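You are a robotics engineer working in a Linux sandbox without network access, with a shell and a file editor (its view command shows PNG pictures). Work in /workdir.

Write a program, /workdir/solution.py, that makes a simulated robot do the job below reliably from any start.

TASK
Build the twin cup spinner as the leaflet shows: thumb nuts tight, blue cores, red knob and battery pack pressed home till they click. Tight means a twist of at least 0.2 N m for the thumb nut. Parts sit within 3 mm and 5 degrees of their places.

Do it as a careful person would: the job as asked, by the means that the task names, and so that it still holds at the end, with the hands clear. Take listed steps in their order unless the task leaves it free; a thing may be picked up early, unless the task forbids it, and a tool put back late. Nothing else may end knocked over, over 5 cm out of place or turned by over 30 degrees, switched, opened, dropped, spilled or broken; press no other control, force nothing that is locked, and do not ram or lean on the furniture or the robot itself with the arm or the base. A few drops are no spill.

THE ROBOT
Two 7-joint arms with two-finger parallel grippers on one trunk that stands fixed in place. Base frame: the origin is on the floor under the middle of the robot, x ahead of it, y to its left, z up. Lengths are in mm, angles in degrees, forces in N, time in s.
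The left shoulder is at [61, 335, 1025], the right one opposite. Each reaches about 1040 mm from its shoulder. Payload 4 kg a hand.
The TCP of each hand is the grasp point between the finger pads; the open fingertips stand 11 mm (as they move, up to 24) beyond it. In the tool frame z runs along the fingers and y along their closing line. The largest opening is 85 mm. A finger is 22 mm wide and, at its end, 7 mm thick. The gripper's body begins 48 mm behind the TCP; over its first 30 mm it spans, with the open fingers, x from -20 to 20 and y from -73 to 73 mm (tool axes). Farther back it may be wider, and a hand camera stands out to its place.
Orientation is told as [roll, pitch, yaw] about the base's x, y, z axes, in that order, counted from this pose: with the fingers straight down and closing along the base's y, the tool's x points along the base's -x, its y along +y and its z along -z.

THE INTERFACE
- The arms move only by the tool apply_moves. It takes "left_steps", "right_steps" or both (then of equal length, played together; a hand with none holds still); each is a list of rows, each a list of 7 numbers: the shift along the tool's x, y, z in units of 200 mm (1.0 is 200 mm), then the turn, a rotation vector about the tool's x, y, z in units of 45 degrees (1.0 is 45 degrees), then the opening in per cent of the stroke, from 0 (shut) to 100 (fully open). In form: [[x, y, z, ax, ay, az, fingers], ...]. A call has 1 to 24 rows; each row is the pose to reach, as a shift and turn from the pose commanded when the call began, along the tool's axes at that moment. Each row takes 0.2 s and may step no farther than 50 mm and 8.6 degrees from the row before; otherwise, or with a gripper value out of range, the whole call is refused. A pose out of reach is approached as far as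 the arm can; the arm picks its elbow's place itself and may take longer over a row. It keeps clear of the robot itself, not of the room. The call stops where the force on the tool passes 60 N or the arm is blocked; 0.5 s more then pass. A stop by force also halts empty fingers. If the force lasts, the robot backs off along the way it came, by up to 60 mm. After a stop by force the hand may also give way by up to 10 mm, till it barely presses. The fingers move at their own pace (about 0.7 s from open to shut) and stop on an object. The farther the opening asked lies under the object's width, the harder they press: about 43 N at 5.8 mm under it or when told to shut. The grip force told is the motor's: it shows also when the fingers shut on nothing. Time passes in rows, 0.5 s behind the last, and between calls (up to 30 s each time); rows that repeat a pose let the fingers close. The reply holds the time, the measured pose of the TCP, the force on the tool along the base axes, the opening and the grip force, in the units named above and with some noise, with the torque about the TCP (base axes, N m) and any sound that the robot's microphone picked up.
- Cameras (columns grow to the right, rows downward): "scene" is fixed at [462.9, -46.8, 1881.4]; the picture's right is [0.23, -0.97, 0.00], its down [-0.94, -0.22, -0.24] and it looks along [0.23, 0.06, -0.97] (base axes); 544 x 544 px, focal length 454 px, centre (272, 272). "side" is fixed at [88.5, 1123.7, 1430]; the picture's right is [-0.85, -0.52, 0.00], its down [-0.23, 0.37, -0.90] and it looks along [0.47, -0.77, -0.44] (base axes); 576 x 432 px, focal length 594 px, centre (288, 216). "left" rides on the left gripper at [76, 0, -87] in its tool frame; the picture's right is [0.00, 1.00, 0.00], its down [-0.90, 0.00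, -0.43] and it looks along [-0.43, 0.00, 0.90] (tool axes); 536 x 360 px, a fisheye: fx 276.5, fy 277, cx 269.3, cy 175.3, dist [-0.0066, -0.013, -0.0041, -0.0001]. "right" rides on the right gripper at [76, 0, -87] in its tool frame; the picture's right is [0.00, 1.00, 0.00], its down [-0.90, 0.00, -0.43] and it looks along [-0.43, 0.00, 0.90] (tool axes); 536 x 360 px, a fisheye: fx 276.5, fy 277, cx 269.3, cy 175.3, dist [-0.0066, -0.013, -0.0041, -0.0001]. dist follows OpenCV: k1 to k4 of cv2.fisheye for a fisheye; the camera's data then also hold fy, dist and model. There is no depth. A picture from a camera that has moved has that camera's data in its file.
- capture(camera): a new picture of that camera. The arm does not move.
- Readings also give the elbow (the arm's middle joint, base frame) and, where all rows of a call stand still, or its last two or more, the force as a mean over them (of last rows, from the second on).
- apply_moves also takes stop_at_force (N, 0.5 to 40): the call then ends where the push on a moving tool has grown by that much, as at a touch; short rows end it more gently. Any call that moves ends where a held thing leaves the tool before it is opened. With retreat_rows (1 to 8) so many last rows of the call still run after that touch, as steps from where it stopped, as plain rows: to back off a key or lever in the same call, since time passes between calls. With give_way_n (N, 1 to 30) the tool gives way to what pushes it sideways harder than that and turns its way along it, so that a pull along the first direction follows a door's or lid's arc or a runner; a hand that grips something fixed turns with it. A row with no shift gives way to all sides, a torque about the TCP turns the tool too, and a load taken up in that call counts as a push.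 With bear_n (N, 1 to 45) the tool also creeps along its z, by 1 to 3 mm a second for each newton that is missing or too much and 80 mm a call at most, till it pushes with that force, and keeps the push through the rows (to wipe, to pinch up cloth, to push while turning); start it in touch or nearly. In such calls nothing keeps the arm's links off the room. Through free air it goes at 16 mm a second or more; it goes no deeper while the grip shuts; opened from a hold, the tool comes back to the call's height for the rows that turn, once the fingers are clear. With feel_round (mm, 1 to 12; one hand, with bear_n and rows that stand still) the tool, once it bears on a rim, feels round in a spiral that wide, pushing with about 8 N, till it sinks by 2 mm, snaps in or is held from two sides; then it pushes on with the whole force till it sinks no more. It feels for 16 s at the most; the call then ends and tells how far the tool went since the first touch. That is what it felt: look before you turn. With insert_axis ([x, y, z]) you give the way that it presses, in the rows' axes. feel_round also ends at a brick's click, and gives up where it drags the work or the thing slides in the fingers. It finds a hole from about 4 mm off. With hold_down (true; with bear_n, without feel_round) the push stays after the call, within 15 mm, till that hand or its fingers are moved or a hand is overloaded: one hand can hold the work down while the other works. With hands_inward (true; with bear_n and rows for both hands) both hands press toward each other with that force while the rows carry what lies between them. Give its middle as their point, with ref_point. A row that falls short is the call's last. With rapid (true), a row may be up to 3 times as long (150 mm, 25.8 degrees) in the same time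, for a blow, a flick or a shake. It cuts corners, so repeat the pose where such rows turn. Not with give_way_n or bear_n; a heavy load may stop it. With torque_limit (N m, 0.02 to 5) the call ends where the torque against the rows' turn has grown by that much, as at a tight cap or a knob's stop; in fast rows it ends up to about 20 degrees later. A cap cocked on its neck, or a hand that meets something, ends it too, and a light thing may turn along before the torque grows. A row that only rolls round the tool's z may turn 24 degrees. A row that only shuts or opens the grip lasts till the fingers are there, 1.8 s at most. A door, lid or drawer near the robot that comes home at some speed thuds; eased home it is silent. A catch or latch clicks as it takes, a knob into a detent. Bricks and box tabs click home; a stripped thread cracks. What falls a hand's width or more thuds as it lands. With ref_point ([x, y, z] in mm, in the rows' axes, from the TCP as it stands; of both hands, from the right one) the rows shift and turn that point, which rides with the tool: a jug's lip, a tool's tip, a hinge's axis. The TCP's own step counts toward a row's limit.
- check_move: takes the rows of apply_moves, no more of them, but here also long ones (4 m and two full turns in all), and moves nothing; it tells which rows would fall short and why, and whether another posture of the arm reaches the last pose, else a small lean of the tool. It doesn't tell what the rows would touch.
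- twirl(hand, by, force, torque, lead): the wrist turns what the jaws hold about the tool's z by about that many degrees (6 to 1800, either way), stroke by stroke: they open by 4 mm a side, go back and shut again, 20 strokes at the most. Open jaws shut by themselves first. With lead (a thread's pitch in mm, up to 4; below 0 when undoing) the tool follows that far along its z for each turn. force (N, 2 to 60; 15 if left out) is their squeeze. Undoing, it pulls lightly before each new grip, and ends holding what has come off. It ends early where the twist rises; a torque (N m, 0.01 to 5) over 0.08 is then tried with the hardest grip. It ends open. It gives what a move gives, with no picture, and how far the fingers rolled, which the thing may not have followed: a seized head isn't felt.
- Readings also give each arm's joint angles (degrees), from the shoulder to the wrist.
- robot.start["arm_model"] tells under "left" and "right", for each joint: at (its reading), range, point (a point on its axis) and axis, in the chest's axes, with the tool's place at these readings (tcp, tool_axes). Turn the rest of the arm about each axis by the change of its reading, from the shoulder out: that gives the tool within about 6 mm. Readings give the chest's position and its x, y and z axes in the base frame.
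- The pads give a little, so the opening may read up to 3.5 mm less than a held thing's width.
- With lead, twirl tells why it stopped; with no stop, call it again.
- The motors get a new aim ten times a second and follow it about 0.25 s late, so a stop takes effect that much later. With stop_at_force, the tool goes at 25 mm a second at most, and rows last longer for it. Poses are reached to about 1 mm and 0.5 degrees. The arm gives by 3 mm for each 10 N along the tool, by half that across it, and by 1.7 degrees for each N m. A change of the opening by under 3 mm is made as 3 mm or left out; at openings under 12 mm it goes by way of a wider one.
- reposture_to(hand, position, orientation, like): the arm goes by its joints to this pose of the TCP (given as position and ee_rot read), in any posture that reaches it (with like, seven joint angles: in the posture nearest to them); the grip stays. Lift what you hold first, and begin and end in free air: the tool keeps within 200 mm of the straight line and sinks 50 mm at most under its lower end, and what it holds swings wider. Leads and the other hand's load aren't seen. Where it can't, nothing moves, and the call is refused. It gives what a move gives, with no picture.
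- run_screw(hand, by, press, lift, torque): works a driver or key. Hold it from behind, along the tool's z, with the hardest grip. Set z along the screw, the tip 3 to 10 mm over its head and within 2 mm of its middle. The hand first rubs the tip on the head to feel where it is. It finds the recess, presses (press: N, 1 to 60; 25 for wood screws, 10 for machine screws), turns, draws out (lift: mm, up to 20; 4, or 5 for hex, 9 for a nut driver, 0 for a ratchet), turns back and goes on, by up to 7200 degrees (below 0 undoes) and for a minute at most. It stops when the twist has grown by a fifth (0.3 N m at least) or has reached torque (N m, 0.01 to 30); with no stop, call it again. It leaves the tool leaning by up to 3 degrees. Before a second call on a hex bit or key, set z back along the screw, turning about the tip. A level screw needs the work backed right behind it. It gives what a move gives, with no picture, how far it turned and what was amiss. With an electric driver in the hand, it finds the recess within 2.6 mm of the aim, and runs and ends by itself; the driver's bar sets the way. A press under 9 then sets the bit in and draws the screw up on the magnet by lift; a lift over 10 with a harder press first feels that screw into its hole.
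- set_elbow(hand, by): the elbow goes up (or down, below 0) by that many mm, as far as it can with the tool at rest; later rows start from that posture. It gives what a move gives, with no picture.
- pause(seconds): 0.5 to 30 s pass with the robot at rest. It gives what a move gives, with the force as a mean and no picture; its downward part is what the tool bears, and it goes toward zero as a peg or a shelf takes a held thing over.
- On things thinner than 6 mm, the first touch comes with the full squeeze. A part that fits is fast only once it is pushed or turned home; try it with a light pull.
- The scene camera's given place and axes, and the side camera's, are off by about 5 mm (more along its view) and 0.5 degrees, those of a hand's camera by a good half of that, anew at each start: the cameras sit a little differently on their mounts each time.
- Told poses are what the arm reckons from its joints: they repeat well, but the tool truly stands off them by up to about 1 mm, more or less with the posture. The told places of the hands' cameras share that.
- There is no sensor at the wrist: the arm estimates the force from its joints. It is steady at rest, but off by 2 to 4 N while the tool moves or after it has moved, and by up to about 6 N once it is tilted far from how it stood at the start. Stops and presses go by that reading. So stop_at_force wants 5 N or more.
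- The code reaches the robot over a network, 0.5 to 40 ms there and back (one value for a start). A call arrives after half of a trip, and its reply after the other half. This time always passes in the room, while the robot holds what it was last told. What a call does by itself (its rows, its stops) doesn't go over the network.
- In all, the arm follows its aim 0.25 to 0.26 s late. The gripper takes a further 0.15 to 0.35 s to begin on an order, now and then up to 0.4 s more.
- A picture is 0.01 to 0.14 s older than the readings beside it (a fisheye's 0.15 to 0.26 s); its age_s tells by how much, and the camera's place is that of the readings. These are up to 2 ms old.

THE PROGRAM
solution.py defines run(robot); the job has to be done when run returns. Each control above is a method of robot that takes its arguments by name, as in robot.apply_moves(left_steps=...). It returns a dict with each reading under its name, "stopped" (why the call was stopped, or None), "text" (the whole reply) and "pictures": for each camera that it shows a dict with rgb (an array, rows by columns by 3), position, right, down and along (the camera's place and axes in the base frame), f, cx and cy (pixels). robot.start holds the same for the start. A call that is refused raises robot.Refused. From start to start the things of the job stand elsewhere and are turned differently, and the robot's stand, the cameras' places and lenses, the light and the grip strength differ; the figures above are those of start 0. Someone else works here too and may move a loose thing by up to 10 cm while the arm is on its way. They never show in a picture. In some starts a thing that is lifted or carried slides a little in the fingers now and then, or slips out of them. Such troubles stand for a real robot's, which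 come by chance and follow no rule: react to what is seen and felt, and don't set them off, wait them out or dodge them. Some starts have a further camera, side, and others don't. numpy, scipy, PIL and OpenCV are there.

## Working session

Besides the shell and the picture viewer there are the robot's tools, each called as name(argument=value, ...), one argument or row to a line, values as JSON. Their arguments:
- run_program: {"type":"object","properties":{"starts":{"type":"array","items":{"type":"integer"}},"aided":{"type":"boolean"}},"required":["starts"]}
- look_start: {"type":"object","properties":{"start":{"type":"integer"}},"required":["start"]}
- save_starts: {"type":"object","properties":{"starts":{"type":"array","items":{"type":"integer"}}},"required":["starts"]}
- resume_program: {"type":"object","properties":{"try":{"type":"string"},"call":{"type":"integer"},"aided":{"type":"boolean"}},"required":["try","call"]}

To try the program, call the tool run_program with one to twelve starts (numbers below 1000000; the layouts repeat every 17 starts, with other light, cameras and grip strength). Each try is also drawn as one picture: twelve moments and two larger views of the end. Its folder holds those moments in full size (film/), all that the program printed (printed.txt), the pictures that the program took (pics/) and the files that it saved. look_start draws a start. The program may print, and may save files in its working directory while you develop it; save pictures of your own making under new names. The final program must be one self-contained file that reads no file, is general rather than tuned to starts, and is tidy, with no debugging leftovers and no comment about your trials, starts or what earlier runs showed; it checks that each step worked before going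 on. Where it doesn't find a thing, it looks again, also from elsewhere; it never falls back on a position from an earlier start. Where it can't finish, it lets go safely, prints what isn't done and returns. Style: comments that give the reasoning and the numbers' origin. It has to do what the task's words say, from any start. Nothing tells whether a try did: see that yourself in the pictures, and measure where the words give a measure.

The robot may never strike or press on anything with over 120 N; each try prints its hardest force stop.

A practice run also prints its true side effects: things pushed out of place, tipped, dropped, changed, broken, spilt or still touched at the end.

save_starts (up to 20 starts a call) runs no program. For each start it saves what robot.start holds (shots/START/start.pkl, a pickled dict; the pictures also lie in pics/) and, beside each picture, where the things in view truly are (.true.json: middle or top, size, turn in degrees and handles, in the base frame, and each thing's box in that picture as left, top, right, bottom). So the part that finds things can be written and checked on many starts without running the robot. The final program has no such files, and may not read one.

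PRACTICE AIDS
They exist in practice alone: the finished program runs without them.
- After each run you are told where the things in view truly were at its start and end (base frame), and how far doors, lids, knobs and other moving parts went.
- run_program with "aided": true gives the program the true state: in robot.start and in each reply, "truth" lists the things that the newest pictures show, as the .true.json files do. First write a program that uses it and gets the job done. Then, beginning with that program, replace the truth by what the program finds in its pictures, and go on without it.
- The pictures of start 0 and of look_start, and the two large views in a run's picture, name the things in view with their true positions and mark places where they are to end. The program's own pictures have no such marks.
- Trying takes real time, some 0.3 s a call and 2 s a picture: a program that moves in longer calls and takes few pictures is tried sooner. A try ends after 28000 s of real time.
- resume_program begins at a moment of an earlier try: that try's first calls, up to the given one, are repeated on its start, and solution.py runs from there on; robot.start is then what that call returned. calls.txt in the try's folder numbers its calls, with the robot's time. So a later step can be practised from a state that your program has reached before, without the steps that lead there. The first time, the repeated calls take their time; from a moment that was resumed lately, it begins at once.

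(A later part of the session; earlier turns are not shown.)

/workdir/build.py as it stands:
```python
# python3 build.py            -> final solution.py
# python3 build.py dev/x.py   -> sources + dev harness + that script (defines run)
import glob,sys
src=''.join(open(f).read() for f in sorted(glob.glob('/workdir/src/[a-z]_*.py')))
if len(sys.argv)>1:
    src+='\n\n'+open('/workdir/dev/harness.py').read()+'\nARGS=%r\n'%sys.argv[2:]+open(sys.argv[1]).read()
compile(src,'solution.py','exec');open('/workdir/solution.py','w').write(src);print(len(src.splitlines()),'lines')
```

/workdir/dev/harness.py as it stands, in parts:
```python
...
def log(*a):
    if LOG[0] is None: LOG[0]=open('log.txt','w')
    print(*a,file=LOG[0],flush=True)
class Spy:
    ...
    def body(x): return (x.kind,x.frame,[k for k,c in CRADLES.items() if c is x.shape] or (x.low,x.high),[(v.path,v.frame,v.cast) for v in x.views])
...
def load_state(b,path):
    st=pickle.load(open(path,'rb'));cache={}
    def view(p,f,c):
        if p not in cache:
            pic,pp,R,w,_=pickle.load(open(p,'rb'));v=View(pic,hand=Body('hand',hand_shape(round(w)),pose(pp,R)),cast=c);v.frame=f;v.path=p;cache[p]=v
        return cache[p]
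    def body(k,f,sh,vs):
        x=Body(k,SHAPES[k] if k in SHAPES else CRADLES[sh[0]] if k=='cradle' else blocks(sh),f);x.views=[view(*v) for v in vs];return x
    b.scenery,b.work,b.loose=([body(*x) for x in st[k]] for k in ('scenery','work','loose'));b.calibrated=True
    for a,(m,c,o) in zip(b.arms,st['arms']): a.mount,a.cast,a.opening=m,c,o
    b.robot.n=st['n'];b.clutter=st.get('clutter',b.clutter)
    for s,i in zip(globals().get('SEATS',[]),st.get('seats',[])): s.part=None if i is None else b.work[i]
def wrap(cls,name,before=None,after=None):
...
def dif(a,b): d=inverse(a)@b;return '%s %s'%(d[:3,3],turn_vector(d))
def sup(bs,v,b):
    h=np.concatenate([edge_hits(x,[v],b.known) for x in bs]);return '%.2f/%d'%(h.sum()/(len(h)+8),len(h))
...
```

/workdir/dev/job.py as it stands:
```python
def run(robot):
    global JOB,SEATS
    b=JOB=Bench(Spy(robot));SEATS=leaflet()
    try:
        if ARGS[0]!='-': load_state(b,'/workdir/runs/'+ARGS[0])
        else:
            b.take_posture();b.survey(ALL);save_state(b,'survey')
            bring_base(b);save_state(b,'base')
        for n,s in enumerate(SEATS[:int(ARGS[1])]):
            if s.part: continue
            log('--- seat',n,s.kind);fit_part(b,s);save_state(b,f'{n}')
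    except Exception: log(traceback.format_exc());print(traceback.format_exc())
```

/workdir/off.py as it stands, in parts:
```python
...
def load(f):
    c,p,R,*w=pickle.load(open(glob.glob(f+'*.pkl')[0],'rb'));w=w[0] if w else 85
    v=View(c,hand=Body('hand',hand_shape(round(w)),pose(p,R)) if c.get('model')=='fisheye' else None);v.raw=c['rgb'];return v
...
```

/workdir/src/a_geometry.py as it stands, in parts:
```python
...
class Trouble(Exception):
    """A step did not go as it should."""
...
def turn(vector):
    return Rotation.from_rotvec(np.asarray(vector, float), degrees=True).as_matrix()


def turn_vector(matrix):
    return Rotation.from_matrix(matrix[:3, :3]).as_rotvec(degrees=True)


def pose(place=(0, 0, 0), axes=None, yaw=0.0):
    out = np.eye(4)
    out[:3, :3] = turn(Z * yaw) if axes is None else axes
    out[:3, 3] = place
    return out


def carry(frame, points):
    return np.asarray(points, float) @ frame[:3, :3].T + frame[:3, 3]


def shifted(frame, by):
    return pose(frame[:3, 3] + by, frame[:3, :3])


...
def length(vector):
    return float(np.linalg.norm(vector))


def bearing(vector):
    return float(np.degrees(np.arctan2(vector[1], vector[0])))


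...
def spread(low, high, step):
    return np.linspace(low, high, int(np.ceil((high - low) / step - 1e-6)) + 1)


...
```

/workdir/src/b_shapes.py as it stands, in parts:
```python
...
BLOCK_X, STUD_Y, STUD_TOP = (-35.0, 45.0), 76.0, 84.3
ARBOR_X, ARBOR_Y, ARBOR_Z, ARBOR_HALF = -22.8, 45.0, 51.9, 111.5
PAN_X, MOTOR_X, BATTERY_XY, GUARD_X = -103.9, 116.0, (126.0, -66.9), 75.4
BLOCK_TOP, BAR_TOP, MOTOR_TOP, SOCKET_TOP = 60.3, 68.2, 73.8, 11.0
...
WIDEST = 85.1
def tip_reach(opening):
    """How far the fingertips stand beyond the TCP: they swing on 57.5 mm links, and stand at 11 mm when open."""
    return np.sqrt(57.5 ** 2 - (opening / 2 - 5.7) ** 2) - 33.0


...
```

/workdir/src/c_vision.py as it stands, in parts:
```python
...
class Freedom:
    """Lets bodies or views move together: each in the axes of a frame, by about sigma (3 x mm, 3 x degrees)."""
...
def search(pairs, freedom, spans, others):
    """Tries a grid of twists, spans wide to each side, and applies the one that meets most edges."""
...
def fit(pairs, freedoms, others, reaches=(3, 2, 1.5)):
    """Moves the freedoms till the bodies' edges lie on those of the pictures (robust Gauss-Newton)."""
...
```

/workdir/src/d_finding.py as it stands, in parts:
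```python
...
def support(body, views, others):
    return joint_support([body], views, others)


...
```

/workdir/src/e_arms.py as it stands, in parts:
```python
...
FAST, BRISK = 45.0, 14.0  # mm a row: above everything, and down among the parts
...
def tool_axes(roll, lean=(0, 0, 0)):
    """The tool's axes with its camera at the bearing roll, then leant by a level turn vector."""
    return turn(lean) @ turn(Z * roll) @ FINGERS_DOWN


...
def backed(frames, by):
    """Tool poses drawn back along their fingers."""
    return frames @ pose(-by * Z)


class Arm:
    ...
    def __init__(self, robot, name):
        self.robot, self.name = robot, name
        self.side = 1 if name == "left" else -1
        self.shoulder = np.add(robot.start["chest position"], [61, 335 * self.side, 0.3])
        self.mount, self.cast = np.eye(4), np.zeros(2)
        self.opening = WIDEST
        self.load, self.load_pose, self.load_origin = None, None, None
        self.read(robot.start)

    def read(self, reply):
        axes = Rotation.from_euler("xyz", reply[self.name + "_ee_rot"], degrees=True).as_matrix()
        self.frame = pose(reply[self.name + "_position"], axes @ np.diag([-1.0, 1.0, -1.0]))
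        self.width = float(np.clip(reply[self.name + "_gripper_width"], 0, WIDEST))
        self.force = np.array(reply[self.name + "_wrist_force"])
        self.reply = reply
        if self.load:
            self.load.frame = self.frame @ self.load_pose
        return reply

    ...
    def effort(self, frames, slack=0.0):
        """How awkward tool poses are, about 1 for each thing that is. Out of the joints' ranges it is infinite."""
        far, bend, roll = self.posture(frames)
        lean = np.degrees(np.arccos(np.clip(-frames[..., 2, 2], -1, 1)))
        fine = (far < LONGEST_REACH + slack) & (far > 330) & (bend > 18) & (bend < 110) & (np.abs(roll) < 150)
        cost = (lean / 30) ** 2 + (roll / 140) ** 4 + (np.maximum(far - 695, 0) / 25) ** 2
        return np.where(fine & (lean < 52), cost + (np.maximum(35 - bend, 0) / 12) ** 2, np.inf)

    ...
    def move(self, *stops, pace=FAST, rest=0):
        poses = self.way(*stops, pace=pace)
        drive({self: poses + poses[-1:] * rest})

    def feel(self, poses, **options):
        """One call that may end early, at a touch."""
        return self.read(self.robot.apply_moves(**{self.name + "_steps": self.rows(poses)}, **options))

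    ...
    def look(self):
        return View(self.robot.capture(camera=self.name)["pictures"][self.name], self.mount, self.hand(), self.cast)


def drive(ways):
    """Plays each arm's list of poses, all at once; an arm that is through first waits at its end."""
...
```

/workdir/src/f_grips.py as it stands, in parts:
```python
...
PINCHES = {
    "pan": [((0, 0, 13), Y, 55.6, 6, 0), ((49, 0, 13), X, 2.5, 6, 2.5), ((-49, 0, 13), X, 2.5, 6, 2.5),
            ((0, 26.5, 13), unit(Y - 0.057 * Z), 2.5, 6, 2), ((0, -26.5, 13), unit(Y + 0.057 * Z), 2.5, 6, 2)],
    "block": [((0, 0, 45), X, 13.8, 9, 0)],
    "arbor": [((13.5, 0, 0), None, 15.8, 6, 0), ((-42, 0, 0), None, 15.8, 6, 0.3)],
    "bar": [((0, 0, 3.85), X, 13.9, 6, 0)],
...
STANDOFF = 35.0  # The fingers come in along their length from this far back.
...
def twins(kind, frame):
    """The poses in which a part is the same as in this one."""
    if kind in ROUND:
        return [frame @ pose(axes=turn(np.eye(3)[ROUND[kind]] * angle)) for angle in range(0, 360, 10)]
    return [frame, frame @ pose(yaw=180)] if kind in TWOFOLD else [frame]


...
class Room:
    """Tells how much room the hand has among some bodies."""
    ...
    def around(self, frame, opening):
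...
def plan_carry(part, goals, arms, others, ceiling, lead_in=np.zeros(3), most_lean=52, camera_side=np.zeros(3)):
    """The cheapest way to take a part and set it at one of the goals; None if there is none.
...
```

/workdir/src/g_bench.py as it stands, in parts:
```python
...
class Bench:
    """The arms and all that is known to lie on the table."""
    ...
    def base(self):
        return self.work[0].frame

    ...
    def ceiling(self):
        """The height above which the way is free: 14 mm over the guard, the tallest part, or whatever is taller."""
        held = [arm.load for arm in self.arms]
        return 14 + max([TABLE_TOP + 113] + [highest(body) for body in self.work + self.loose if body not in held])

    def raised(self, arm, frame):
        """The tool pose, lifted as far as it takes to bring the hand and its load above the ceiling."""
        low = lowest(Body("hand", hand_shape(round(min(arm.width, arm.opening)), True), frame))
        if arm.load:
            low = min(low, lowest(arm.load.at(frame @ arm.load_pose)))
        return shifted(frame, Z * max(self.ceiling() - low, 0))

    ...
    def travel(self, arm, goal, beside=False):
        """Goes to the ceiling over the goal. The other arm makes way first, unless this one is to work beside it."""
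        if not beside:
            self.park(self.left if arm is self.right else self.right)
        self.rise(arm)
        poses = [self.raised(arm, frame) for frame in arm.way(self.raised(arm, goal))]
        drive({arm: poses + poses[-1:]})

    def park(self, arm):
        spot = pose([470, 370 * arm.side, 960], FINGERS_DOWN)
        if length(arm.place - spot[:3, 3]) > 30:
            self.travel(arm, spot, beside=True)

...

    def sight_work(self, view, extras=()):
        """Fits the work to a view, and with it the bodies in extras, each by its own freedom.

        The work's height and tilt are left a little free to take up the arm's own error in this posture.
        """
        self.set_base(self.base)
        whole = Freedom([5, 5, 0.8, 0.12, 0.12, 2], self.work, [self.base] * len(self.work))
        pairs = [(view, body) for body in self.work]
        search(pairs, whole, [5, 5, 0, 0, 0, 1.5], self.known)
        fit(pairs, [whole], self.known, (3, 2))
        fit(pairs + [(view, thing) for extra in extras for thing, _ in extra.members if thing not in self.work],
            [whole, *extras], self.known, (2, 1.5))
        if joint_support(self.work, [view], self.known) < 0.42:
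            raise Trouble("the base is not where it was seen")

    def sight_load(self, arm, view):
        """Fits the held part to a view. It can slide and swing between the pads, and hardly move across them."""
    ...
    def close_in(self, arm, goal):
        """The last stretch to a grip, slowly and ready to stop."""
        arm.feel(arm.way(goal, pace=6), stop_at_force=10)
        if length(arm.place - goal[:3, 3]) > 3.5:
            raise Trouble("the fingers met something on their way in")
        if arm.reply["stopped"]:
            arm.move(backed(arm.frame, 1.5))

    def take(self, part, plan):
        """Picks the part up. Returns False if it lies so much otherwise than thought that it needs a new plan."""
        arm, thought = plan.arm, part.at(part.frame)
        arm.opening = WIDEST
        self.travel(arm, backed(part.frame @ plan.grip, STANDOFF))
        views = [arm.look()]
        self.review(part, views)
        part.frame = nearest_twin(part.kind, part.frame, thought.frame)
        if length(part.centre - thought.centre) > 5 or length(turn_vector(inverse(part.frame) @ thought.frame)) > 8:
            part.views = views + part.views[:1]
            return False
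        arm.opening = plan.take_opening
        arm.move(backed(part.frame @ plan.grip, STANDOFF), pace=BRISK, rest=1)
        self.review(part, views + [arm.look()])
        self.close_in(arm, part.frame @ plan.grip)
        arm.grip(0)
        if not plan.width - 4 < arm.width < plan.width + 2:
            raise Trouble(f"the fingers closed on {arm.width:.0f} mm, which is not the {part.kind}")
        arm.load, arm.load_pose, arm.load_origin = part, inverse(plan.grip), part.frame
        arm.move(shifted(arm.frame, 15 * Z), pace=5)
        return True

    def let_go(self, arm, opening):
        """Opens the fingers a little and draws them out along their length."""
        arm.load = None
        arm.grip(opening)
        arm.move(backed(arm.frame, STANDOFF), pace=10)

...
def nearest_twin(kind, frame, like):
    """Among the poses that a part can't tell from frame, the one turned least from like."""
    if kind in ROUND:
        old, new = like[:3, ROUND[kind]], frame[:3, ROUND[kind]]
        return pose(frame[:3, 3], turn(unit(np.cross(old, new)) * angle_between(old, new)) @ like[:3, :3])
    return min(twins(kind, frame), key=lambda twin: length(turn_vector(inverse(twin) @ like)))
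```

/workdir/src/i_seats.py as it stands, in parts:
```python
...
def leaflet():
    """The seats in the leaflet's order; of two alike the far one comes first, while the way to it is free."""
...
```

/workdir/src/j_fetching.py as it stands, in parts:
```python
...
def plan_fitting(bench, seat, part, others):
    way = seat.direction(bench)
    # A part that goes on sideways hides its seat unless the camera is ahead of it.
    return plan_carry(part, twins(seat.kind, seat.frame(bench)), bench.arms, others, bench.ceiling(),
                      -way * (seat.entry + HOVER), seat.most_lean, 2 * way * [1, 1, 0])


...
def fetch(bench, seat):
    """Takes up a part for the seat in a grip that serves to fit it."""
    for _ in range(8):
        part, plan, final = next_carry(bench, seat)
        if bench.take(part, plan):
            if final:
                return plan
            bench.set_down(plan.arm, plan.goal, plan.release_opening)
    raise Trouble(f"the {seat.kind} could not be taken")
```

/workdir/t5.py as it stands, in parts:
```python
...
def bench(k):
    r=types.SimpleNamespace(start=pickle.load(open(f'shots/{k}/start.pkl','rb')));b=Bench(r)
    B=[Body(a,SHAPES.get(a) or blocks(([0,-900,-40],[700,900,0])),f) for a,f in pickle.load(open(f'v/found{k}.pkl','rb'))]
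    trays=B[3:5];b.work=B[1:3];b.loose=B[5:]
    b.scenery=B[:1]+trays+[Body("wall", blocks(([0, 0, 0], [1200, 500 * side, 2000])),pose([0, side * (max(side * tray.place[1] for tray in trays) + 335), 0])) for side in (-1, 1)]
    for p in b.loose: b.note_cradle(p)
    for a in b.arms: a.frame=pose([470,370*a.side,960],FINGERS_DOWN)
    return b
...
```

```bash
cd /workdir && cat runs/017_start0/log.txt | cut -c1-900; ls runs/017_start0; cat runs/017_start0/printed.txt | cut -c1-300 | tail
```

```text
{'at': [8.34, 17.24, -23.89, 87.06, 7.06, 77.19, 147.16], 'range': [[-175.0, 175.0], [-126.0, 126.0], [-175.0, 175.0], [2.0, 145.0], [-175.0, 175.0], [-117.0, 117.0], [-175.0, 175.0]], 'point': [[60.0, 330.0, -128.4], [60.8, 335.3, 0.0], [123.4, 332.6, 200.9], [181.8, 318.1, 402.6], [349.2, 202.5, 357.2], [435.9, 146.3, 333.7], [435.9, 146.1, 166.3]], 'axis': [[0.0, 0.0, -1.0], [0.145, 0.9894, 0.0], [0.2932, -0.043, 0.9551], [0.5153, 0.8485, -0.12], [0.8193, -0.5289, -0.2216], [0.5423, 0.8402, -0.0002], [0.0001, -0.0002, -1.0]], 'slides': [False, False, False, False, False, False, False], 'tcp': [435.9, 146.1, 24.2], 'tool_axes': [[-1.0, 0.0, -0.0001], [0.0, 1.0, -0.0002], [0.0001, -0.0002, -1.0]]}
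taken
j7 120.1 (array(691.28), np.float64(79.18519000427776), np.float64(-127.87703869339168))
  #273 t537 4 l  677.9 62.5 856.6 | 0.8 0.3 89.0 F 0.6 2.0 -0.2 w 35.3 
   torque [-0.07, 0.06, 0.17] j7 74.2 roll -67.56189907400041 grip 0.0
time: 536.7
left_position: [677.9, 62.5, 856.6]
left_ee_rot: [0.8, 0.3, 89.0]
left_wrist_force: [0.6, 2.0, -0.2]
left_wrist_torque: [-0.07, 0.06, 0.17]
left_gripper_width: 35.3
left_grasp_force: 0.0
left_joint angles: [28.2, 61.4, 17.2, 40.6, -15.9, 80.3, 74.2]
left_elbow: [388.9, 160.0, 1224.9]
right_position: [470.3, -369.6, 960.3]
right_ee_rot: [-0.1, 0.0, -179.9]
right_wrist_force: [-1.6, -0.8, 0.1]
right_wrist_torque: [0.01, 0.05, 0.06]
right_gripper_width: 85.1
right_grasp_force: 0.1
right_joint angles: [-3.0, 19.0, 3.7, 100.1, -1.5, 61.0, 7.3]
right_elbow: [197.0, -342.9, 1422.9]
left joints allow a turn about the tool's z of: [110.0, -260.0]
chest position: [0.1, -0.2, 1024.5]
chest axes: [[1.0, 0.0, 0.0], [0.0, 1.0, 0.0], [0.0, 0.0, 1.0]]
  #274 t541 11 l  677.3 62.1 856.6 | -0.5 0.3 -47.0 F -0.7 0.6 -1.0 w 35.3 
   torque [-0.04, -0.24, 0.04] j7 -137.5 roll 156.6490755366123 grip 0.0
  #275 t543 14 l {'torque_limit': 0.12} 677.8 62.9 857.0 | -0.5 0.2 -62.5 F 0.1 2.2 0.6 w 25.5 stopped in row 3 (left hand): the torque grew by the amount asked; the commanded pose is now the measured one
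   torque [-0.01, -0.22, 0.06] j7 -124.4 roll 141.12002037157947 grip 20.0
time: 543.1
left_position: [677.8, 62.9, 857.0]
left_ee_rot: [-0.5, 0.2, -62.5]
left_wrist_force: [0.1, 2.2, 0.6]
left_wrist_torque: [-0.01, -0.22, 0.06]
left_gripper_width: 25.5
left_grasp_force: 20.0
left_joint angles: [36.9, 64.9, 48.0, 42.1, -42.7, 85.3, -124.4]
left_elbow: [371.0, 106.0, 1199.0]
right_position: [470.3, -369.6, 960.3]
right_ee_rot: [-0.1, 0.0, -179.9]
right_wrist_force: [-1.5, -0.6, 0.5]
right_wrist_torque: [-0.08, 0.02, 0.03]
right_gripper_width: 85.1
right_grasp_force: 0.2
right_joint angles: [-3.0, 19.0, 3.7, 100.1, -1.5, 61.0, 7.3]
right_elbow: [197.0, -342.9, 1422.9]
left joints allow a turn about the tool's z of: [320.0, -50.0]
chest position: [0.1, -0.2, 1024.5]
chest axes: [[1.0, 0.0, 0.0], [0.0, 1.0, 0.0], [0.0, 0.0, 1.0]]
stopped in row 3 (left hand): the torque grew by the amount asked; the commanded pose is now the measured one
[0.01, -0.24, 0.06]
  view 1 left
  #278 t553 twirl l {'hand': 'left', 'by': 120, 'force': 15, 'lead': 1.0, 'torque': 0.35} 677.7 63.1 856.2 | 0.0 -0.5 177.5 F -0.9 0.5 0.4 w 38.4 
     >> ['fingers rolled: 120.0', 'strokes: 2']
time: 553.1
left_position: [677.7, 63.1, 856.2]
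left_ee_rot: [0.0, -0.5, 177.5]
left_wrist_force: [-0.9, 0.5, 0.4]
left_mean force: [-0.38, 0.61, 0.2]
left_wrist_torque: [0.21, -0.08, 0.12]
left_gripper_width: 38.4
left_grasp_force: 0.0
left_joint angles: [27.5, 60.9, 14.2, 41.3, -12.7, 79.3, -15.6]
left_elbow: [389.0, 165.2, 1228.1]
right_position: [470.3, -369.6, 960.3]
right_ee_rot: [-0.1, 0.0, -179.9]
right_wrist_force: [-2.1, -0.5, 0.4]
right_mean force: [-1.95, -0.51, 0.41]
right_wrist_torque: [-0.09, 0.04, -0.01]
right_gripper_width: 85.1
right_grasp_force: 0.1
right_joint angles: [-3.0, 19.0, 3.7, 100.1, -1.5, 61.0, 7.3]
right_elbow: [197.0, -342.9, 1422.9]
chest position: [0.1, -0.2, 1024.5]
chest axes: [[1.0, 0.0, 0.0], [0.0, 1.0, 0.0], [0.0, 0.0, 1.0]]
fingers rolled: 120.0
strokes: 2
  view 2 left
  #280 t562 twirl l {'hand': 'left', 'by': 120, 'force': 15, 'lead': 1.0, 'torque': 0.35} 677.8 63.1 855.9 | 0.3 0.3 57.4 F 1.3 1.4 0.4 w 38.4 
     >> ['fingers rolled: 120.0', 'strokes: 2']
time: 561.8
left_position: [677.8, 63.1, 855.9]
left_ee_rot: [0.3, 0.3, 57.4]
left_wrist_force: [1.3, 1.4, 0.4]
left_mean force: [0.95, 1.37, 0.28]
left_wrist_torque: [0.06, 0.1, 0.11]
left_gripper_width: 38.4
left_grasp_force: 0.0
left_joint angles: [19.2, 61.6, -13.4, 40.7, 11.8, 79.0, 94.6]
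left_elbow: [411.1, 214.0, 1226.0]
right_position: [470.3, -369.6, 960.3]
right_ee_rot: [-0.1, 0.0, -179.9]
right_wrist_force: [-2.2, -0.3, 0.3]
right_mean force: [-2.14, -0.41, 0.3]
right_wrist_torque: [-0.18, 0.0, 0.13]
right_gripper_width: 85.1
right_grasp_force: 0.1
right_joint angles: [-3.0, 19.0, 3.7, 100.1, -1.5, 61.0, 7.3]
right_elbow: [197.0, -342.9, 1422.9]
chest position: [0.1, -0.2, 1024.5]
chest axes: [[1.0, 0.0, 0.0], [0.0, 1.0, 0.0], [0.0, 0.0, 1.0]]
fingers rolled: 120.0
strokes: 2
  view 3 left
calls.txt
film
film.png
log.txt
pics
printed.txt
solution.py
v001.pkl
v002.pkl
v003.pkl
```

```bash
cd /workdir && cat > dev/nut2.py <<'EOF'
def run(robot):
    global JOB,SEATS
    b=JOB=Bench(Spy(robot));SEATS=leaflet()
    try:
        load_state(b,'/workdir/runs/016_start0/state_again.pkl');b.robot.n=281
        arm=b.left
        def roll(by,opening,step=23.5,**o):
            share=100*opening/WIDEST;n=int(np.ceil(abs(by)/step))
            r=arm.read(b.robot.apply_moves(left_steps=[[0,0,0,0,0,a/45,share] for a in np.linspace(0,by,n+1)],**o))
            log('   torque',r['left_wrist_torque'],'j7',r['left_joint angles'][6],'grip',r['left_grasp_force']);return r
        t=time.time()
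        r=arm.read(b.robot.twirl(hand='left',by=288));log(r['left_wrist_torque'],time.time()-t);arm.look();t=time.time()
        r=arm.read(b.robot.twirl(hand='left',by=720,force=15,lead=1.0,torque=0.35));log(r['text'],time.time()-t);arm.look()
        r=arm.read(b.robot.twirl(hand='left',by=120,force=15,lead=1.0,torque=0.35));log(r['stopped'],r['left_wrist_torque']);arm.look()
        roll(-40,38)
        roll(0,0);arm.read(b.robot.pause(seconds=1));log(arm.reply['left_wrist_torque'])
        for k in range(14):
            r=roll(2.5,0);r=arm.read(b.robot.pause(seconds=0.5));log(arm.reply['left_wrist_torque'])
            if abs(r['left_wrist_torque'][2])>1.2: break
        roll(0,38);arm.look()
    except Exception: log(traceback.format_exc());print(traceback.format_exc())
EOF
python3 build.py dev/nut2.py; tail -2 runs/017_start0/calls.txt
```

```text
1979 lines
280 561.8 s twirl
281 561.8 s capture
```

resume_program(
  try="017_start0",
  call=281,
)

```text
start 0: the program ran to its end; ended at 654 s after 39 calls; force stops 0; side effects: none; picture: runs/018_start0/film.png
truly, at the start (base frame, mm): spinner base middle [718.0, 40.0, 790.0], turned -89.0 degrees; pink drip pan middle [645.0, 444.0, 757.0], turned -92.0 degrees; bearing block middle [752.0, -177.0, 778.0], turned -90.0 degrees; clamp bar middle [752.0, -277.0, 762.0], turned -90.0 degrees; white arbor middle [798.0, 374.0, 771.0], turned -111.0 degrees; yellow gear middle [617.0, -184.0, 796.0], turned 92.0 degrees; pink drip pan middle [641.0, 314.0, 757.0], turned -92.0 degrees; bearing block middle [752.0, -227.0, 778.0], turned -90.0 degrees; clamp bar middle [752.0, -324.0, 762.0], turned -90.0 degrees; white arbor middle [853.0, 372.0, 771.0], turned -111.0 degrees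; yellow gear middle [617.0, -249.0, 796.0], turned 92.0 degrees; spinner motor middle [617.0, -361.0, 791.0], turned -90.0 degrees; gear guard middle [754.0, -382.0, 801.0], turned -90.0 degrees; blue cup core middle [725.0, 437.0, 792.0], turned 114.0 degrees; blue cup core middle [721.0, 317.0, 792.0], turned 112.0 degrees; thumb nut middle [581.0, 471.0, 755.0], turned -92.0 degrees
truly, at the end (base frame, mm): spinner base middle [601.0, 29.0, 790.0], turned -91.0 degrees; pink drip pan middle [558.0, 134.0, 765.0], turned -91.0 degrees; bearing block middle [602.0, 64.0, 786.0], turned -91.0 degrees; clamp bar middle [601.0, 64.0, 820.0], turned -91.0 degrees; white arbor middle [556.0, 53.0, 808.0], turned -1.0 degrees; yellow gear middle [617.0, -184.0, 796.0], turned 98.0 degrees; pink drip pan middle [648.0, 132.0, 765.0], turned -91.0 degrees; bearing block middle [600.0, -16.0, 786.0], turned -91.0 degrees; clamp bar middle [601.0, -15.0, 820.0], turned -91.0 degrees; white arbor middle [646.0, 52.0, 808.0], turned -1.0 degrees; yellow gear middle [617.0, -249.0, 796.0], turned 98.0 degrees; spinner motor middle [617.0, -361.0, 791.0], turned -90.0 degrees; gear guard middle [781.0, -467.0, 793.0], turned -90.0 degrees; blue cup core middle [725.0, 437.0, 792.0], turned 178.0 degrees; blue cup core middle [721.0, 317.0, 792.0], turned 178.0 degrees; thumb nut middle [581.0, 471.0, 755.0], turned -92.0 degrees
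```

```bash
cd /workdir && grep -v -E '^(right_|chest|left_(el|joint|pos|ee|wrist_f|mean|gr))' runs/018_start0/log.txt | grep -v pause | cut -c1-300
```

```text
  #282 t593 twirl l {'hand': 'left', 'by': 288} 677.8 63.1 855.5 | 0.7 -0.4 129.4 F 0.7 2.0 0.5 w 38.4 
     >> ['fingers rolled: 288.0', 'strokes: 3']
[-0.04, 0.19, 0.0] 63.491454124450684
  view 1 left
  #284 t609 twirl l {'hand': 'left', 'by': 720, 'force': 15, 'lead': 1.0, 'torque': 0.35} 677.9 63.1 855.5 | 1.2 0.0 96.4 F 0.4 1.7 -0.6 w 38.4 the twist at the wrist rose to the torque asked for
     >> ['fingers rolled: 87.0', 'strokes: 3']
time: 609.1
left_wrist_torque: [-0.1, -0.01, 0.21]
fingers rolled: 87.0
strokes: 3
stopped: the twist at the wrist rose to the torque asked for 37.23034071922302
  view 2 left
  #286 t622 twirl l {'hand': 'left', 'by': 120, 'force': 15, 'lead': 1.0, 'torque': 0.35} 678.1 62.6 855.8 | 0.9 0.0 92.9 F 0.6 2.5 0.0 w 38.4 the twist at the wrist rose to the torque asked for
     >> ['fingers rolled: 1.0', 'strokes: 2']
the twist at the wrist rose to the torque asked for [-0.28, 0.16, 0.11]
  view 3 left
  #288 t623 3 l  678.9 62.5 856.9 | 0.8 -0.4 133.1 F 0.5 0.8 -0.3 w 38.4 
   torque [-0.02, -0.03, -0.04] j7 30.1 grip 0.0
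  #289 t624 1 l  678.4 62.7 856.5 | 0.4 -0.8 133.0 F 0.8 1.2 0.5 w 25.5 
   torque [0.07, -0.17, 0.24] j7 29.9 grip 42.6
[0.05, -0.16, 0.19]
  #291 t626 2 l  678.1 62.9 856.4 | 0.5 -0.5 130.9 F 0.6 1.3 1.9 w 25.5 
   torque [0.09, -0.02, 0.33] j7 32.0 grip 43.1
[0.2, -0.11, 0.28]
  #293 t628 2 l  678.1 62.9 856.3 | 0.5 -0.6 128.2 F -0.3 1.0 1.3 w 25.5 
   torque [0.15, -0.19, 0.28] j7 34.5 grip 43.4
[0.25, -0.29, 0.22]
  #295 t630 2 l  677.9 63.0 856.3 | 0.5 -0.6 125.9 F 0.8 0.1 0.4 w 25.1 
   torque [0.16, -0.05, 0.47] j7 36.7 grip 42.4
[0.03, 0.1, 0.41]
  #297 t632 2 l  677.9 63.1 856.2 | 0.5 -0.6 123.6 F -0.9 1.3 0.7 w 25.1 
   torque [0.06, -0.1, 0.58] j7 38.7 grip 42.8
[-0.07, -0.07, 0.47]
  #299 t634 2 l  677.9 63.1 856.2 | 0.8 -0.3 121.3 F 0.7 0.7 1.1 w 25.1 
   torque [0.13, 0.12, 0.6] j7 41.1 grip 43.0
[0.03, -0.06, 0.52]
  #301 t636 2 l  677.8 63.2 856.2 | 0.7 -0.3 118.9 F -0.4 0.5 -1.2 w 25.5 
   torque [0.07, 0.14, 0.69] j7 43.3 grip 42.9
[0.11, -0.19, 0.41]
  #303 t638 2 l  677.8 63.2 856.2 | 0.7 -0.3 116.5 F 1.7 2.4 -1.2 w 25.5 
   torque [-0.17, 0.34, 0.64] j7 45.5 grip 43.0
[-0.28, 0.55, 0.52]
  #305 t640 2 l  677.8 63.2 856.1 | 0.7 -0.3 113.9 F 0.6 1.4 0.3 w 25.5 
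   torque [-0.12, 0.19, 0.56] j7 47.9 grip 42.9
[0.03, 0.03, 0.15]
  #307 t642 2 l  677.8 63.3 856.1 | 0.7 -0.4 111.3 F -0.8 -0.4 0.4 w 25.8 
   torque [0.13, -0.15, 0.51] j7 50.3 grip 42.3
[0.04, 0.13, 0.38]
  #309 t644 2 l  677.8 63.3 856.1 | 0.6 -0.4 108.8 F -0.5 1.7 1.5 w 25.8 
   torque [-0.13, -0.23, 0.53] j7 52.6 grip 42.7
[-0.12, -0.04, 0.34]
  #311 t646 2 l  677.9 63.3 856.0 | 0.9 -0.4 106.2 F 0.3 0.8 1.7 w 25.8 
   torque [0.08, -0.03, 0.18] j7 55.0 grip 43.1
[0.08, -0.3, -0.01]
  #313 t648 2 l  677.8 63.3 856.0 | 0.8 -0.4 103.8 F -0.6 1.7 0.1 w 25.8 
   torque [0.06, -0.03, 0.32] j7 57.3 grip 42.2
[-0.04, -0.24, 0.07]
  #315 t650 2 l  677.8 63.3 856.0 | 0.7 0.1 100.8 F -0.9 1.0 -1.7 w 25.8 
   torque [-0.22, 0.07, 0.35] j7 60.3 grip 42.8
[-0.17, -0.15, 0.15]
  #317 t652 2 l  677.7 63.1 856.0 | 0.7 0.0 98.5 F -0.1 1.1 -0.5 w 25.5 
   torque [-0.06, 0.08, 0.37] j7 62.3 grip 42.6
[-0.05, -0.07, 0.31]
  #319 t654 1 l  678.1 62.3 855.9 | 0.8 -0.1 98.0 F 1.1 2.5 -0.6 w 38.4 
   torque [-0.32, 0.21, 0.21] j7 62.7 grip 0.1
  view 4 left
```

```bash
cd /workdir && cat > dev/tr.py <<'EOF'
def run(robot):
    r=robot.capture(camera='left')
    for t in r.get('truth',[]): print(t)
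    print([k for k in r])
EOF
python3 build.py dev/tr.py
```

```text
1962 lines
```

resume_program(
  try="018_start0",
  call=285,
  aided=true,
)

```text
start 0: the program ran to its end; ended at 609 s after 1 calls; force stops 0; side effects: none; picture: runs/019_start0/film.png
truly, at the start (base frame, mm): spinner base middle [718.0, 40.0, 790.0], turned -89.0 degrees; pink drip pan middle [645.0, 444.0, 757.0], turned -92.0 degrees; bearing block middle [752.0, -177.0, 778.0], turned -90.0 degrees; clamp bar middle [752.0, -277.0, 762.0], turned -90.0 degrees; white arbor middle [798.0, 374.0, 771.0], turned -111.0 degrees; yellow gear middle [617.0, -184.0, 796.0], turned 92.0 degrees; pink drip pan middle [641.0, 314.0, 757.0], turned -92.0 degrees; bearing block middle [752.0, -227.0, 778.0], turned -90.0 degrees; clamp bar middle [752.0, -324.0, 762.0], turned -90.0 degrees; white arbor middle [853.0, 372.0, 771.0], turned -111.0 degrees; yellow gear middle [617.0, -249.0, 796.0], turned 92.0 degrees; spinner motor middle [617.0, -361.0, 791.0], turned -90.0 degrees; gear guard middle [754.0, -382.0, 801.0], turned -90.0 degrees; blue cup core middle [725.0, 437.0, 792.0], turned 114.0 degrees; blue cup core middle [721.0, 317.0, 792.0], turned 112.0 degrees; thumb nut middle [581.0, 471.0, 755.0], turned -92.0 degrees
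truly, at the end (base frame, mm): spinner base middle [601.0, 29.0, 790.0], turned -91.0 degrees; pink drip pan middle [558.0, 134.0, 765.0], turned -91.0 degrees; bearing block middle [602.0, 64.0, 786.0], turned -91.0 degrees; clamp bar middle [601.0, 64.0, 820.0], turned -91.0 degrees; white arbor middle [556.0, 53.0, 808.0], turned -1.0 degrees; yellow gear middle [617.0, -184.0, 796.0], turned 98.0 degrees; pink drip pan middle [648.0, 132.0, 765.0], turned -91.0 degrees; bearing block middle [600.0, -16.0, 786.0], turned -91.0 degrees; clamp bar middle [601.0, -15.0, 820.0], turned -91.0 degrees; white arbor middle [646.0, 52.0, 808.0], turned -1.0 degrees; yellow gear middle [617.0, -249.0, 796.0], turned 98.0 degrees; spinner motor middle [617.0, -361.0, 791.0], turned -90.0 degrees; gear guard middle [781.0, -467.0, 793.0], turned -90.0 degrees; blue cup core middle [725.0, 437.0, 792.0], turned 178.0 degrees; blue cup core middle [721.0, 317.0, 792.0], turned 178.0 degrees; thumb nut middle [581.0, 471.0, 755.0], turned -92.0 degrees
{'name': 'spinner base', 'centre': [601.0, 29.0, 790.0], 'size': [320.0, 200.0, 101.0], 'yaw': -91.0, 'tilt': 0, 'foot_top_z': [740.0, 840.0]}
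{'name': 'pink drip pan', 'centre': [558.0, 134.0, 765.0], 'size': [100.0, 56.0, 18.0], 'yaw': -91.0, 'tilt': 0, 'foot_top_z': [756.0, 774.0]}
{'name': 'bearing block', 'centre': [602.0, 64.0, 786.0], 'size': [14.0, 176.0, 61.0], 'yaw': -91.0, 'tilt': 0, 'foot_top_z': [756.0, 816.0]}
{'name': 'clamp bar', 'centre': [601.0, 64.0, 820.0], 'size': [14.0, 176.0, 8.0], 'yaw': -91.0, 'tilt': 0, 'foot_top_z': [816.0, 824.0]}
{'name': 'white arbor', 'centre': [556.0, 53.0, 808.0], 'size': [24.0, 24.0, 223.0], 'yaw': -1.0, 'tilt': 90, 'foot_top_z': [794.0, 822.0]}
{'name': 'yellow gear', 'centre': [617.0, -184.0, 796.0], 'size': [62.0, 62.0, 24.0], 'yaw': 98.0, 'tilt': 90, 'foot_top_z': [765.0, 827.0]}
{'name': 'pink drip pan', 'centre': [648.0, 132.0, 765.0], 'size': [100.0, 56.0, 18.0], 'yaw': -91.0, 'tilt': 0, 'foot_top_z': [756.0, 774.0]}
{'name': 'bearing block', 'centre': [600.0, -16.0, 786.0], 'size': [14.0, 176.0, 61.0], 'yaw': -91.0, 'tilt': 0, 'foot_top_z': [756.0, 816.0]}
{'name': 'clamp bar', 'centre': [601.0, -15.0, 820.0], 'size': [14.0, 176.0, 8.0], 'yaw': -91.0, 'tilt': 0, 'foot_top_z': [816.0, 824.0]}
{'name': 'white arbor', 'centre': [646.0, 52.0, 808.0], 'size': [24.0, 24.0, 223.0], 'yaw': -1.0, 'tilt': 90, 'foot_top_z': [794.0, 822.0]}
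{'name': 'yellow gear', 'centre': [617.0, -249.0, 796.0], 'size': [62.0, 62.0, 24.0], 'yaw': 98.0, 'tilt': 90, 'foot_top_z': [765.0, 827.0]}
{'name': 'spinner motor', 'centre': [617.0, -361.0, 791.0], 'size': [74.0, 42.0, 86.0], 'yaw': -90.0, 'tilt': 0, 'foot_top_z': [748.0, 834.0]}
{'name': 'gear guard', 'centre': [781.0, -467.0, 793.0], 'size': [26.0, 192.0, 106.0], 'yaw': -90.0, 'tilt': 0, 'foot_top_z': [740.0, 846.0]}
{'name': 'blue cup core', 'centre': [725.0, 437.0, 792.0], 'size': [56.0, 56.0, 60.0], 'yaw': 178.0, 'tilt': 90, 'foot_top_z': [764.0, 820.0]}
{'name': 'blue cup core', 'centre': [721.0, 317.0, 792.0], 'size': [56.0, 56.0, 60.0], 'yaw': 178.0, 'tilt': 90, 'foot_top_z': [764.0, 820.0]}
{'name': 'thumb nut', 'centre': [581.0, 471.0, 755.0], 'size': [26.0, 26.0, 14.0], 'yaw': -92.0, 'tilt': 0, 'foot_top_z': [748.0, 762.0]}
['stopped', 'text', 'taken', 'truth', 'pictures']
```

```bash
cd /workdir && grep -i -E 'nut|^\[' runs/019_start0/printed.txt | cut -c1-500
```

```text
{'name': 'thumb nut', 'centre': [581.0, 471.0, 755.0], 'size': [26.0, 26.0, 14.0], 'yaw': -92.0, 'tilt': 0, 'foot_top_z': [748.0, 762.0]}
['stopped', 'text', 'taken', 'truth', 'pictures']
```

```bash
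cd /workdir && python3 - <<'EOF'
import re
def sub(path,old,new,count=1):
    s=open(path).read();assert old in s,(path,old);open(path,'w').write(s.replace(old,new,count))
# arms: sounds, grip width
sub('src/e_arms.py','''        self.load, self.load_pose, self.load_origin = None, None, None
''','''        self.load, self.load_pose, self.load_origin = None, None, None
        self.heard_click = False
''')
sub('src/e_arms.py','''        self.reply = reply
''','''        self.reply = reply
        self.heard_click |= "click" in reply["text"]
''')
sub('src/g_bench.py','''        fit(pairs, [whole], self.known, (3, 2))
        fit(pairs + [(view, thing) for extra in extras for thing, _ in extra.members if thing not in self.work],
            [whole, *extras], self.known, (2, 1.5))
''','''        fit(pairs, [whole], self.known, (3, 2))
        for play in plays:
            search([(view, part) for part, _ in play.members], play, [2 * play.sigma[0], 0, 0, 0, 0, 0], self.known)
        fit(pairs, [whole, *plays], self.known, (2, 1.5))
''')
sub('src/g_bench.py','''    def sight_work(self, view, extras=()):
        """Fits the work to a view, and with it the bodies in extras, each by its own freedom.
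''','''    def sight_work(self, view, plays=()):
        """Fits the work to a view; plays are the freedoms that some of its parts have on their own.
''')
sub('src/g_bench.py','''        arm.move(shifted(arm.frame, 15 * Z), pace=5)
        return True
''','''        return True
''')
sub('src/g_bench.py','''        """Picks the part up. Returns False''','''        """Takes hold of the part. Returns False''')
sub('src/g_bench.py','''    def let_go(self, arm, opening):''','''    def lift(self, arm):
        """Eases the load off what it lies on, so that neither is dragged along by a quick start."""
        arm.move(shifted(arm.frame, 15 * Z), pace=5)

    def let_go(self, arm, opening):''')
sub('src/j_fetching.py','''    return plan_carry(part, twins(seat.kind, seat.frame(bench)), bench.arms, others, bench.ceiling(),
''','''    arms = [bench.left] if seat.needs_holding else bench.arms
    return plan_carry(part, twins(seat.kind, seat.frame(bench)), arms, others, bench.ceiling(),
''')
sub('src/j_fetching.py','''        if bench.take(part, plan):
            if final:
                return plan
''','''        if bench.take(part, plan):
            if not (final and seat.engages(bench, part)):
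                bench.lift(plan.arm)
            if final:
                return plan
''')
EOF
cat > src/i_seats.py <<'EOF'


# ---------------------------------------------------------------- where the parts go

HOVER = 16.0  # A part is first lined up this far before it engages.
TOLERANCE = 2.0  # The task allows 3 mm; the rest is left for the camera's error.


class Seat:
    """A part's place, on the base or on a host part, and the way in to it.

    The part engages entry mm before its place, and slides freely till it is short mm from it.
    """

    def __init__(self, kind, place, entry, way=-Z, host=None, short=0.0):
        self.kind, self.place, self.entry, self.way, self.host, self.short = kind, place, entry, way, host, short
        self.clicks = kind in ("core", "battery", "knob")
        self.needs_holding = kind == "core"  # It is pressed on sideways, which would push the base away.
        self.part, self.done, self.riders = None, False, []
        if host:
            host.riders.append(self)

    def frame(self, bench):
        if self.host:
            return nearest_twin(self.host.kind, self.host.part.frame, bench.base) @ pose(self.place)
        return bench.base @ pose(self.place)

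    def direction(self, bench):
        return self.frame(bench)[:3, :3] @ self.way

    def plays(self, bench):
        """How the host can move with what rides on it: an arbor has 2 mm of end play, the motor under 1 mm."""
        if not self.host:
            return []
        parts = [seat.part for seat in [self.host, *self.host.riders] if seat.part]
        sigma = [2, 0.4, 0.2, 0, 0.2, 0.4] if self.host.kind == "arbor" else [0.5, 0.5, 0.3, 0, 0, 1]
        return [Freedom(sigma, parts, [pose(parts[0].place, bench.base[:3, :3])] * len(parts))]

    def in_line(self, bench, part, back=0.0):
        """The part's pose when it is in line with this seat and back mm short of it."""
        return shifted(nearest_twin(self.kind, self.frame(bench), part.frame), -back * self.direction(bench))

    def tool(self, bench, arm, back=0.0):
        return self.in_line(bench, arm.load, back) @ inverse(arm.load_pose)

    def left_to_go(self, bench, part):
        return (self.frame(bench)[:3, 3] - part.place) @ self.direction(bench)

    def engages(self, bench, part):
        """Whether the part is already on its way in, where it can only go on or back."""
        left = self.left_to_go(bench, part)
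        off = inverse(self.in_line(bench, part, left)) @ part.frame
        return -4 < left < self.entry - 1.5 and length(off[:3, 3]) < 3 and length(turn_vector(off)) < 8


def leaflet():
    """The seats in the leaflet's order; of two alike the far one comes first, while the way to it is free."""
    sides = (1, -1)
    arbors = [Seat("arbor", (ARBOR_X, side * ARBOR_Y, ARBOR_Z), 20) for side in sides]
    motor = Seat("motor", (MOTOR_X, 0, 0), 17)
    return [
        *(Seat("pan", (PAN_X, side * ARBOR_Y, 0), 2.8) for side in sides),
        *(Seat("block", (x, 0, 0), STUD_TOP) for x in BLOCK_X),
        *arbors,
        *(Seat("bar", (x, 0, BLOCK_TOP), STUD_TOP - BLOCK_TOP) for x in BLOCK_X),
        *(Seat("nut", (x, side * STUD_Y, BAR_TOP), STUD_TOP - BAR_TOP, short=6.5) for x in BLOCK_X for side in sides),
        *(Seat("gear", (84, 0, 0), ARBOR_HALF - 84, -X, arbor) for arbor in arbors),
        *(Seat("core", (-76, 0, 0), ARBOR_HALF - 76, X, arbor, short=4) for arbor in arbors),
        Seat("battery", (*BATTERY_XY, 0), SOCKET_TOP, short=4),
        motor,
        Seat("knob", (0, 0, MOTOR_TOP), 11.4, host=motor, short=4),
        Seat("guard", (GUARD_X, 0, 0), 16),
    ]
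EOF
sed -i 's/-way \* (seat.entry + HOVER), seat.most_lean, 2 \* way/-way * (seat.entry + HOVER), 30, 2 * way/' src/j_fetching.py
cat > src/k_fitting.py <<'EOF'


# ---------------------------------------------------------------- fitting one part

def sight(bench, arm, seat):
    """Looks at the held part and its seat, and tells how far it has yet to go."""
    view = arm.look()
    bench.sight_work(view, seat.plays(bench))
    bench.sight_load(arm, view)
    return seat.left_to_go(bench, arm.load)


def measure(bench, seat, part, views):
    """Fits a part that should be in line with its seat to the views, and tells how far short of it the part is."""
    part.frame = seat.in_line(bench, part, seat.left_to_go(bench, part))
    along, pairs, others = np.abs(seat.way), [(view, part) for view in views], bench.others(part)
    freedom = Freedom([*(0.5 + 4 * along), 0.5, 0.5, 0.7], [part], [pose(part.centre, bench.base[:3, :3])])
    search(pairs, freedom, [*(4 * along), 0, 0, 0], others)
    fit(pairs, [freedom], others)
    if support(part, views, others) < 0.45:
        raise Trouble(f"the {seat.kind} is not seen in its place")
    return seat.left_to_go(bench, part)


def look_down(bench, arm, seat):
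    """A view of the seat from over it, with the fingers out of the way."""
    arm.opening = WIDEST
    arm.move(bench.raised(arm, arm.frame), pace=25, rest=2)
    view = arm.look()
    bench.sight_work(view, seat.plays(bench))
    return view


def line_up(bench, arm, seat):
    """Brings the load to just before its seat, by what the hand's camera shows of both.

    Each step goes the way that the part will, so that the joints' friction lags alike and drops out.
    """
    for back in (HOVER, HOVER / 2):
        arm.move(seat.tool(bench, arm, seat.entry + back), pace=BRISK, rest=1)
        sight(bench, arm, seat)
    arm.move(seat.tool(bench, arm, seat.entry + 3), pace=3)


def slide_home(bench, arm, seat):
    """Feeds the load along its way till it is home or held up; slowly where it engages and where it lands."""
    backs, end = [seat.left_to_go(bench, arm.load)], -5 if seat.host else seat.short - 4
    while backs[-1] > end:
        slow = backs[-1] > seat.entry - 3 or backs[-1] < seat.short + 6
        backs.append(backs[-1] - (1.5 if slow else 5))
    for first in range(1, len(backs), 24):
        if arm.feel([seat.tool(bench, arm, back) for back in backs[first:first + 24]], stop_at_force=8)["stopped"]:
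            break
    return sight(bench, arm, seat)


def feel_for_seat(bench, arm, seat):
    """Rubs the load round on the rim that holds it up, till it drops in."""
    axis = arm.frame[:3, :3].T @ seat.direction(bench)
    arm.feel([arm.frame], bear_n=9, feel_round=3, insert_axis=axis.tolist())
    return sight(bench, arm, seat)


def withdraw(bench, arm, seat):
    """Draws the load straight back from its seat."""
    back = seat.entry + HOVER + 3 - seat.left_to_go(bench, arm.load)
    arm.feel(arm.way(shifted(arm.frame, -max(back, 1) * seat.direction(bench)), pace=5), stop_at_force=12)


def insert(bench, arm, seat):
    """Gets the load as far into its seat as it slides; if it catches, it is drawn back and lined up anew."""
    for attempt in range(4):
        if not seat.engages(bench, arm.load):
            line_up(bench, arm, seat)
        left = slide_home(bench, arm, seat)
        if left > seat.short + 1.5 and attempt:
            feel_for_seat(bench, arm, seat)
            left = slide_home(bench, arm, seat)
        if left < seat.short + 1.5:
            return
        withdraw(bench, arm, seat)
    raise Trouble(f"the {seat.kind} is held up {left:.1f} mm short")


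def hold_down(bench, arm):
    """Presses the base on the table with shut fingers in the empty motor socket, whose walls back them up."""
    room = Room([body for body in bench.known if body.kind != "plate"])
    spots = [pose(carry(bench.base, [MOTOR_X + 3, 0, tip_reach(0)]), tool_axes(roll)) for roll in range(-120, 1, 15)]
    spot = min(spots, key=lambda spot: arm.effort(spot) - room.around(spot, 0))
    arm.opening = 0
    bench.travel(arm, spot, beside=True)
    arm.move(shifted(spot, 25 * Z), pace=BRISK)
    arm.feel(arm.way(shifted(spot, -4 * Z), pace=3), stop_at_force=8)
    if abs(arm.place[2] - spot[2, 3]) > 4:
        raise Trouble("the holding hand missed the motor socket")
    arm.feel([arm.frame] * 3, bear_n=30, hold_down=True)


def press_home(bench, arm, seat):
    """Pushes harder by steps till the catch clicks; push fits take 30 N at the most."""
    way = seat.direction(bench)
    if seat.needs_holding:
        hold_down(bench, bench.right)
    for force in (10, 10, 10):
        if not arm.heard_click:
            arm.feel(arm.way(shifted(arm.frame, 10 * way), pace=1), stop_at_force=force)
            log('press', arm.force, seat.left_to_go(bench, arm.load), arm.heard_click)
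    arm.move(shifted(arm.frame, -2 * way))
    log('after press', arm.force, sight(bench, arm, seat))
    if seat.needs_holding:
        bench.right.move(shifted(bench.right.frame, 30 * Z), pace=6)
        bench.park(bench.right)
    if not arm.heard_click:
        raise Trouble(f"the {seat.kind} did not click")


def fit_part(bench, seat):
    plan = fetch(bench, seat)
    arm, part = plan.arm, plan.arm.load
    arm.heard_click = False
    if not seat.engages(bench, part):
        bench.travel(arm, shifted(plan.goal, -(seat.entry + HOVER) * seat.direction(bench)) @ plan.grip)
    insert(bench, arm, seat)
    if seat.clicks:
        press_home(bench, arm, seat)
    bench.let_go(arm, plan.release_opening)
    left = measure(bench, seat, part, [look_down(bench, arm, seat)])
    if left > TOLERANCE + (0 if seat.clicks else seat.short):
        raise Trouble(f"the {seat.kind} stands {left:.1f} mm short of its place")
    bench.loose.remove(part)
    bench.work.append(part)
    seat.part, seat.done = part, seat.kind != "nut"


# ---------------------------------------------------------------- the thumb nuts

PITCH = 1.0  # A nut is seen to sink by this for each turn.
STROKE = 280.0  # The wrist rolls 175 degrees to each side; its last 35 are left unused.
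TWIST = 0.35  # N m; 0.2 are asked for, and the wrist's reading is good to about 0.1.


def spin_down(arm, width, strokes):
    """Runs a nut down its stud in long, quick strokes. The grip is light, so the pads slip once the nut is seated."""
    rolls = [pose(yaw=angle) for angle in spread(0, STROKE, 23.5)]
    for _ in range(strokes):
        # The hand first sinks by a little more than the nut will, which keeps the nut on the start of its thread.
        arm.opening = width - 3
        drive({arm: [arm.frame] + [arm.frame @ pose(1.5 * Z) @ roll for roll in rolls]})
        arm.opening = width + 9
        rise = pose((PITCH * STROKE / 360 - 1.5) * Z)
        drive({arm: [arm.frame] + [arm.frame @ rise @ inverse(roll) for roll in rolls]})


def tighten(bench, seat):
    """Turns the nut down till the wrist feels the twist, and looks whether it then sits on the bar."""
    nut = seat.part
    (centre, _, width, past, _), = PINCHES["nut"]

    def upright(arm, roll=0.0):
        place = carry(nut.frame, centre) + Z * (tip_reach(width) - past)
        return pose(place, tool_axes(bearing(place - arm.shoulder) + roll))

    arm = min(bench.arms, key=lambda arm: arm.effort(upright(arm), 5))
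    for _ in range(3):
        arm.opening = width + 14
        bench.travel(arm, backed(upright(arm, STROKE / 2), STANDOFF))
        arm.move(backed(upright(arm, STROKE / 2), STANDOFF / 2), pace=BRISK, rest=1)
        view = arm.look()
        bench.sight_work(view)
        left = measure(bench, seat, nut, [view])
        bench.close_in(arm, upright(arm, STROKE / 2))
        strokes = max(int(left / PITCH * 360 / STROKE), 0)
        spin_down(arm, width, strokes)
        nut.frame = shifted(nut.frame, -Z * PITCH * strokes * STROKE / 360)
        stopped = arm.read(bench.robot.twirl(hand=arm.name, by=600, lead=PITCH, torque=TWIST))["stopped"]
        bench.let_go(arm, width + 14)
        nut.frame = seat.frame(bench)
        if measure(bench, seat, nut, [look_down(bench, arm, seat)]) < 1 and "torque asked" in (stopped or ""):
            seat.done = True
            return
    raise Trouble("a nut won't come tight")
EOF
cat > src/z_run.py <<'EOF'


# ---------------------------------------------------------------- the whole job

def complete(bench, seat):
    if not seat.part:
        fit_part(bench, seat)
    if not seat.done:
        tighten(bench, seat)
EOF
python3 - <<'EOF'
s=open('/workdir/dev/harness.py').read()
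s=s.replace("s.part=None if i is None else b.work[i]","s.part=None if i is None else b.work[i];s.done=i is not None")
s+='''
wrap(None,'measure',None,lambda pre,r,t,b,s,p,v:log('measure',s.kind,'left %.2f'%r,dif(s.in_line(b,p,r),p.frame),sup([p],v[-1],b)))
wrap(None,'sight',None,lambda pre,r,t,b,a,s:log('sight',s.kind,'left %.2f'%r,dif(s.in_line(b,a.load,r),a.load.frame),*(['host',dif(s.host.in_line(b,s.host.part),s.host.part.frame)] if s.host else [])))
'''
open('/workdir/dev/harness.py','w').write(s)
s=open('/workdir/dev/job.py').read()
s=s.replace("if s.part: continue","if s.done: continue").replace("fit_part(b,s)","complete(b,s)")
open('/workdir/dev/job.py','w').write(s)
EOF
python3 build.py dev/job.py 016_start0/state_again.pkl 9
```

```text
2122 lines
```

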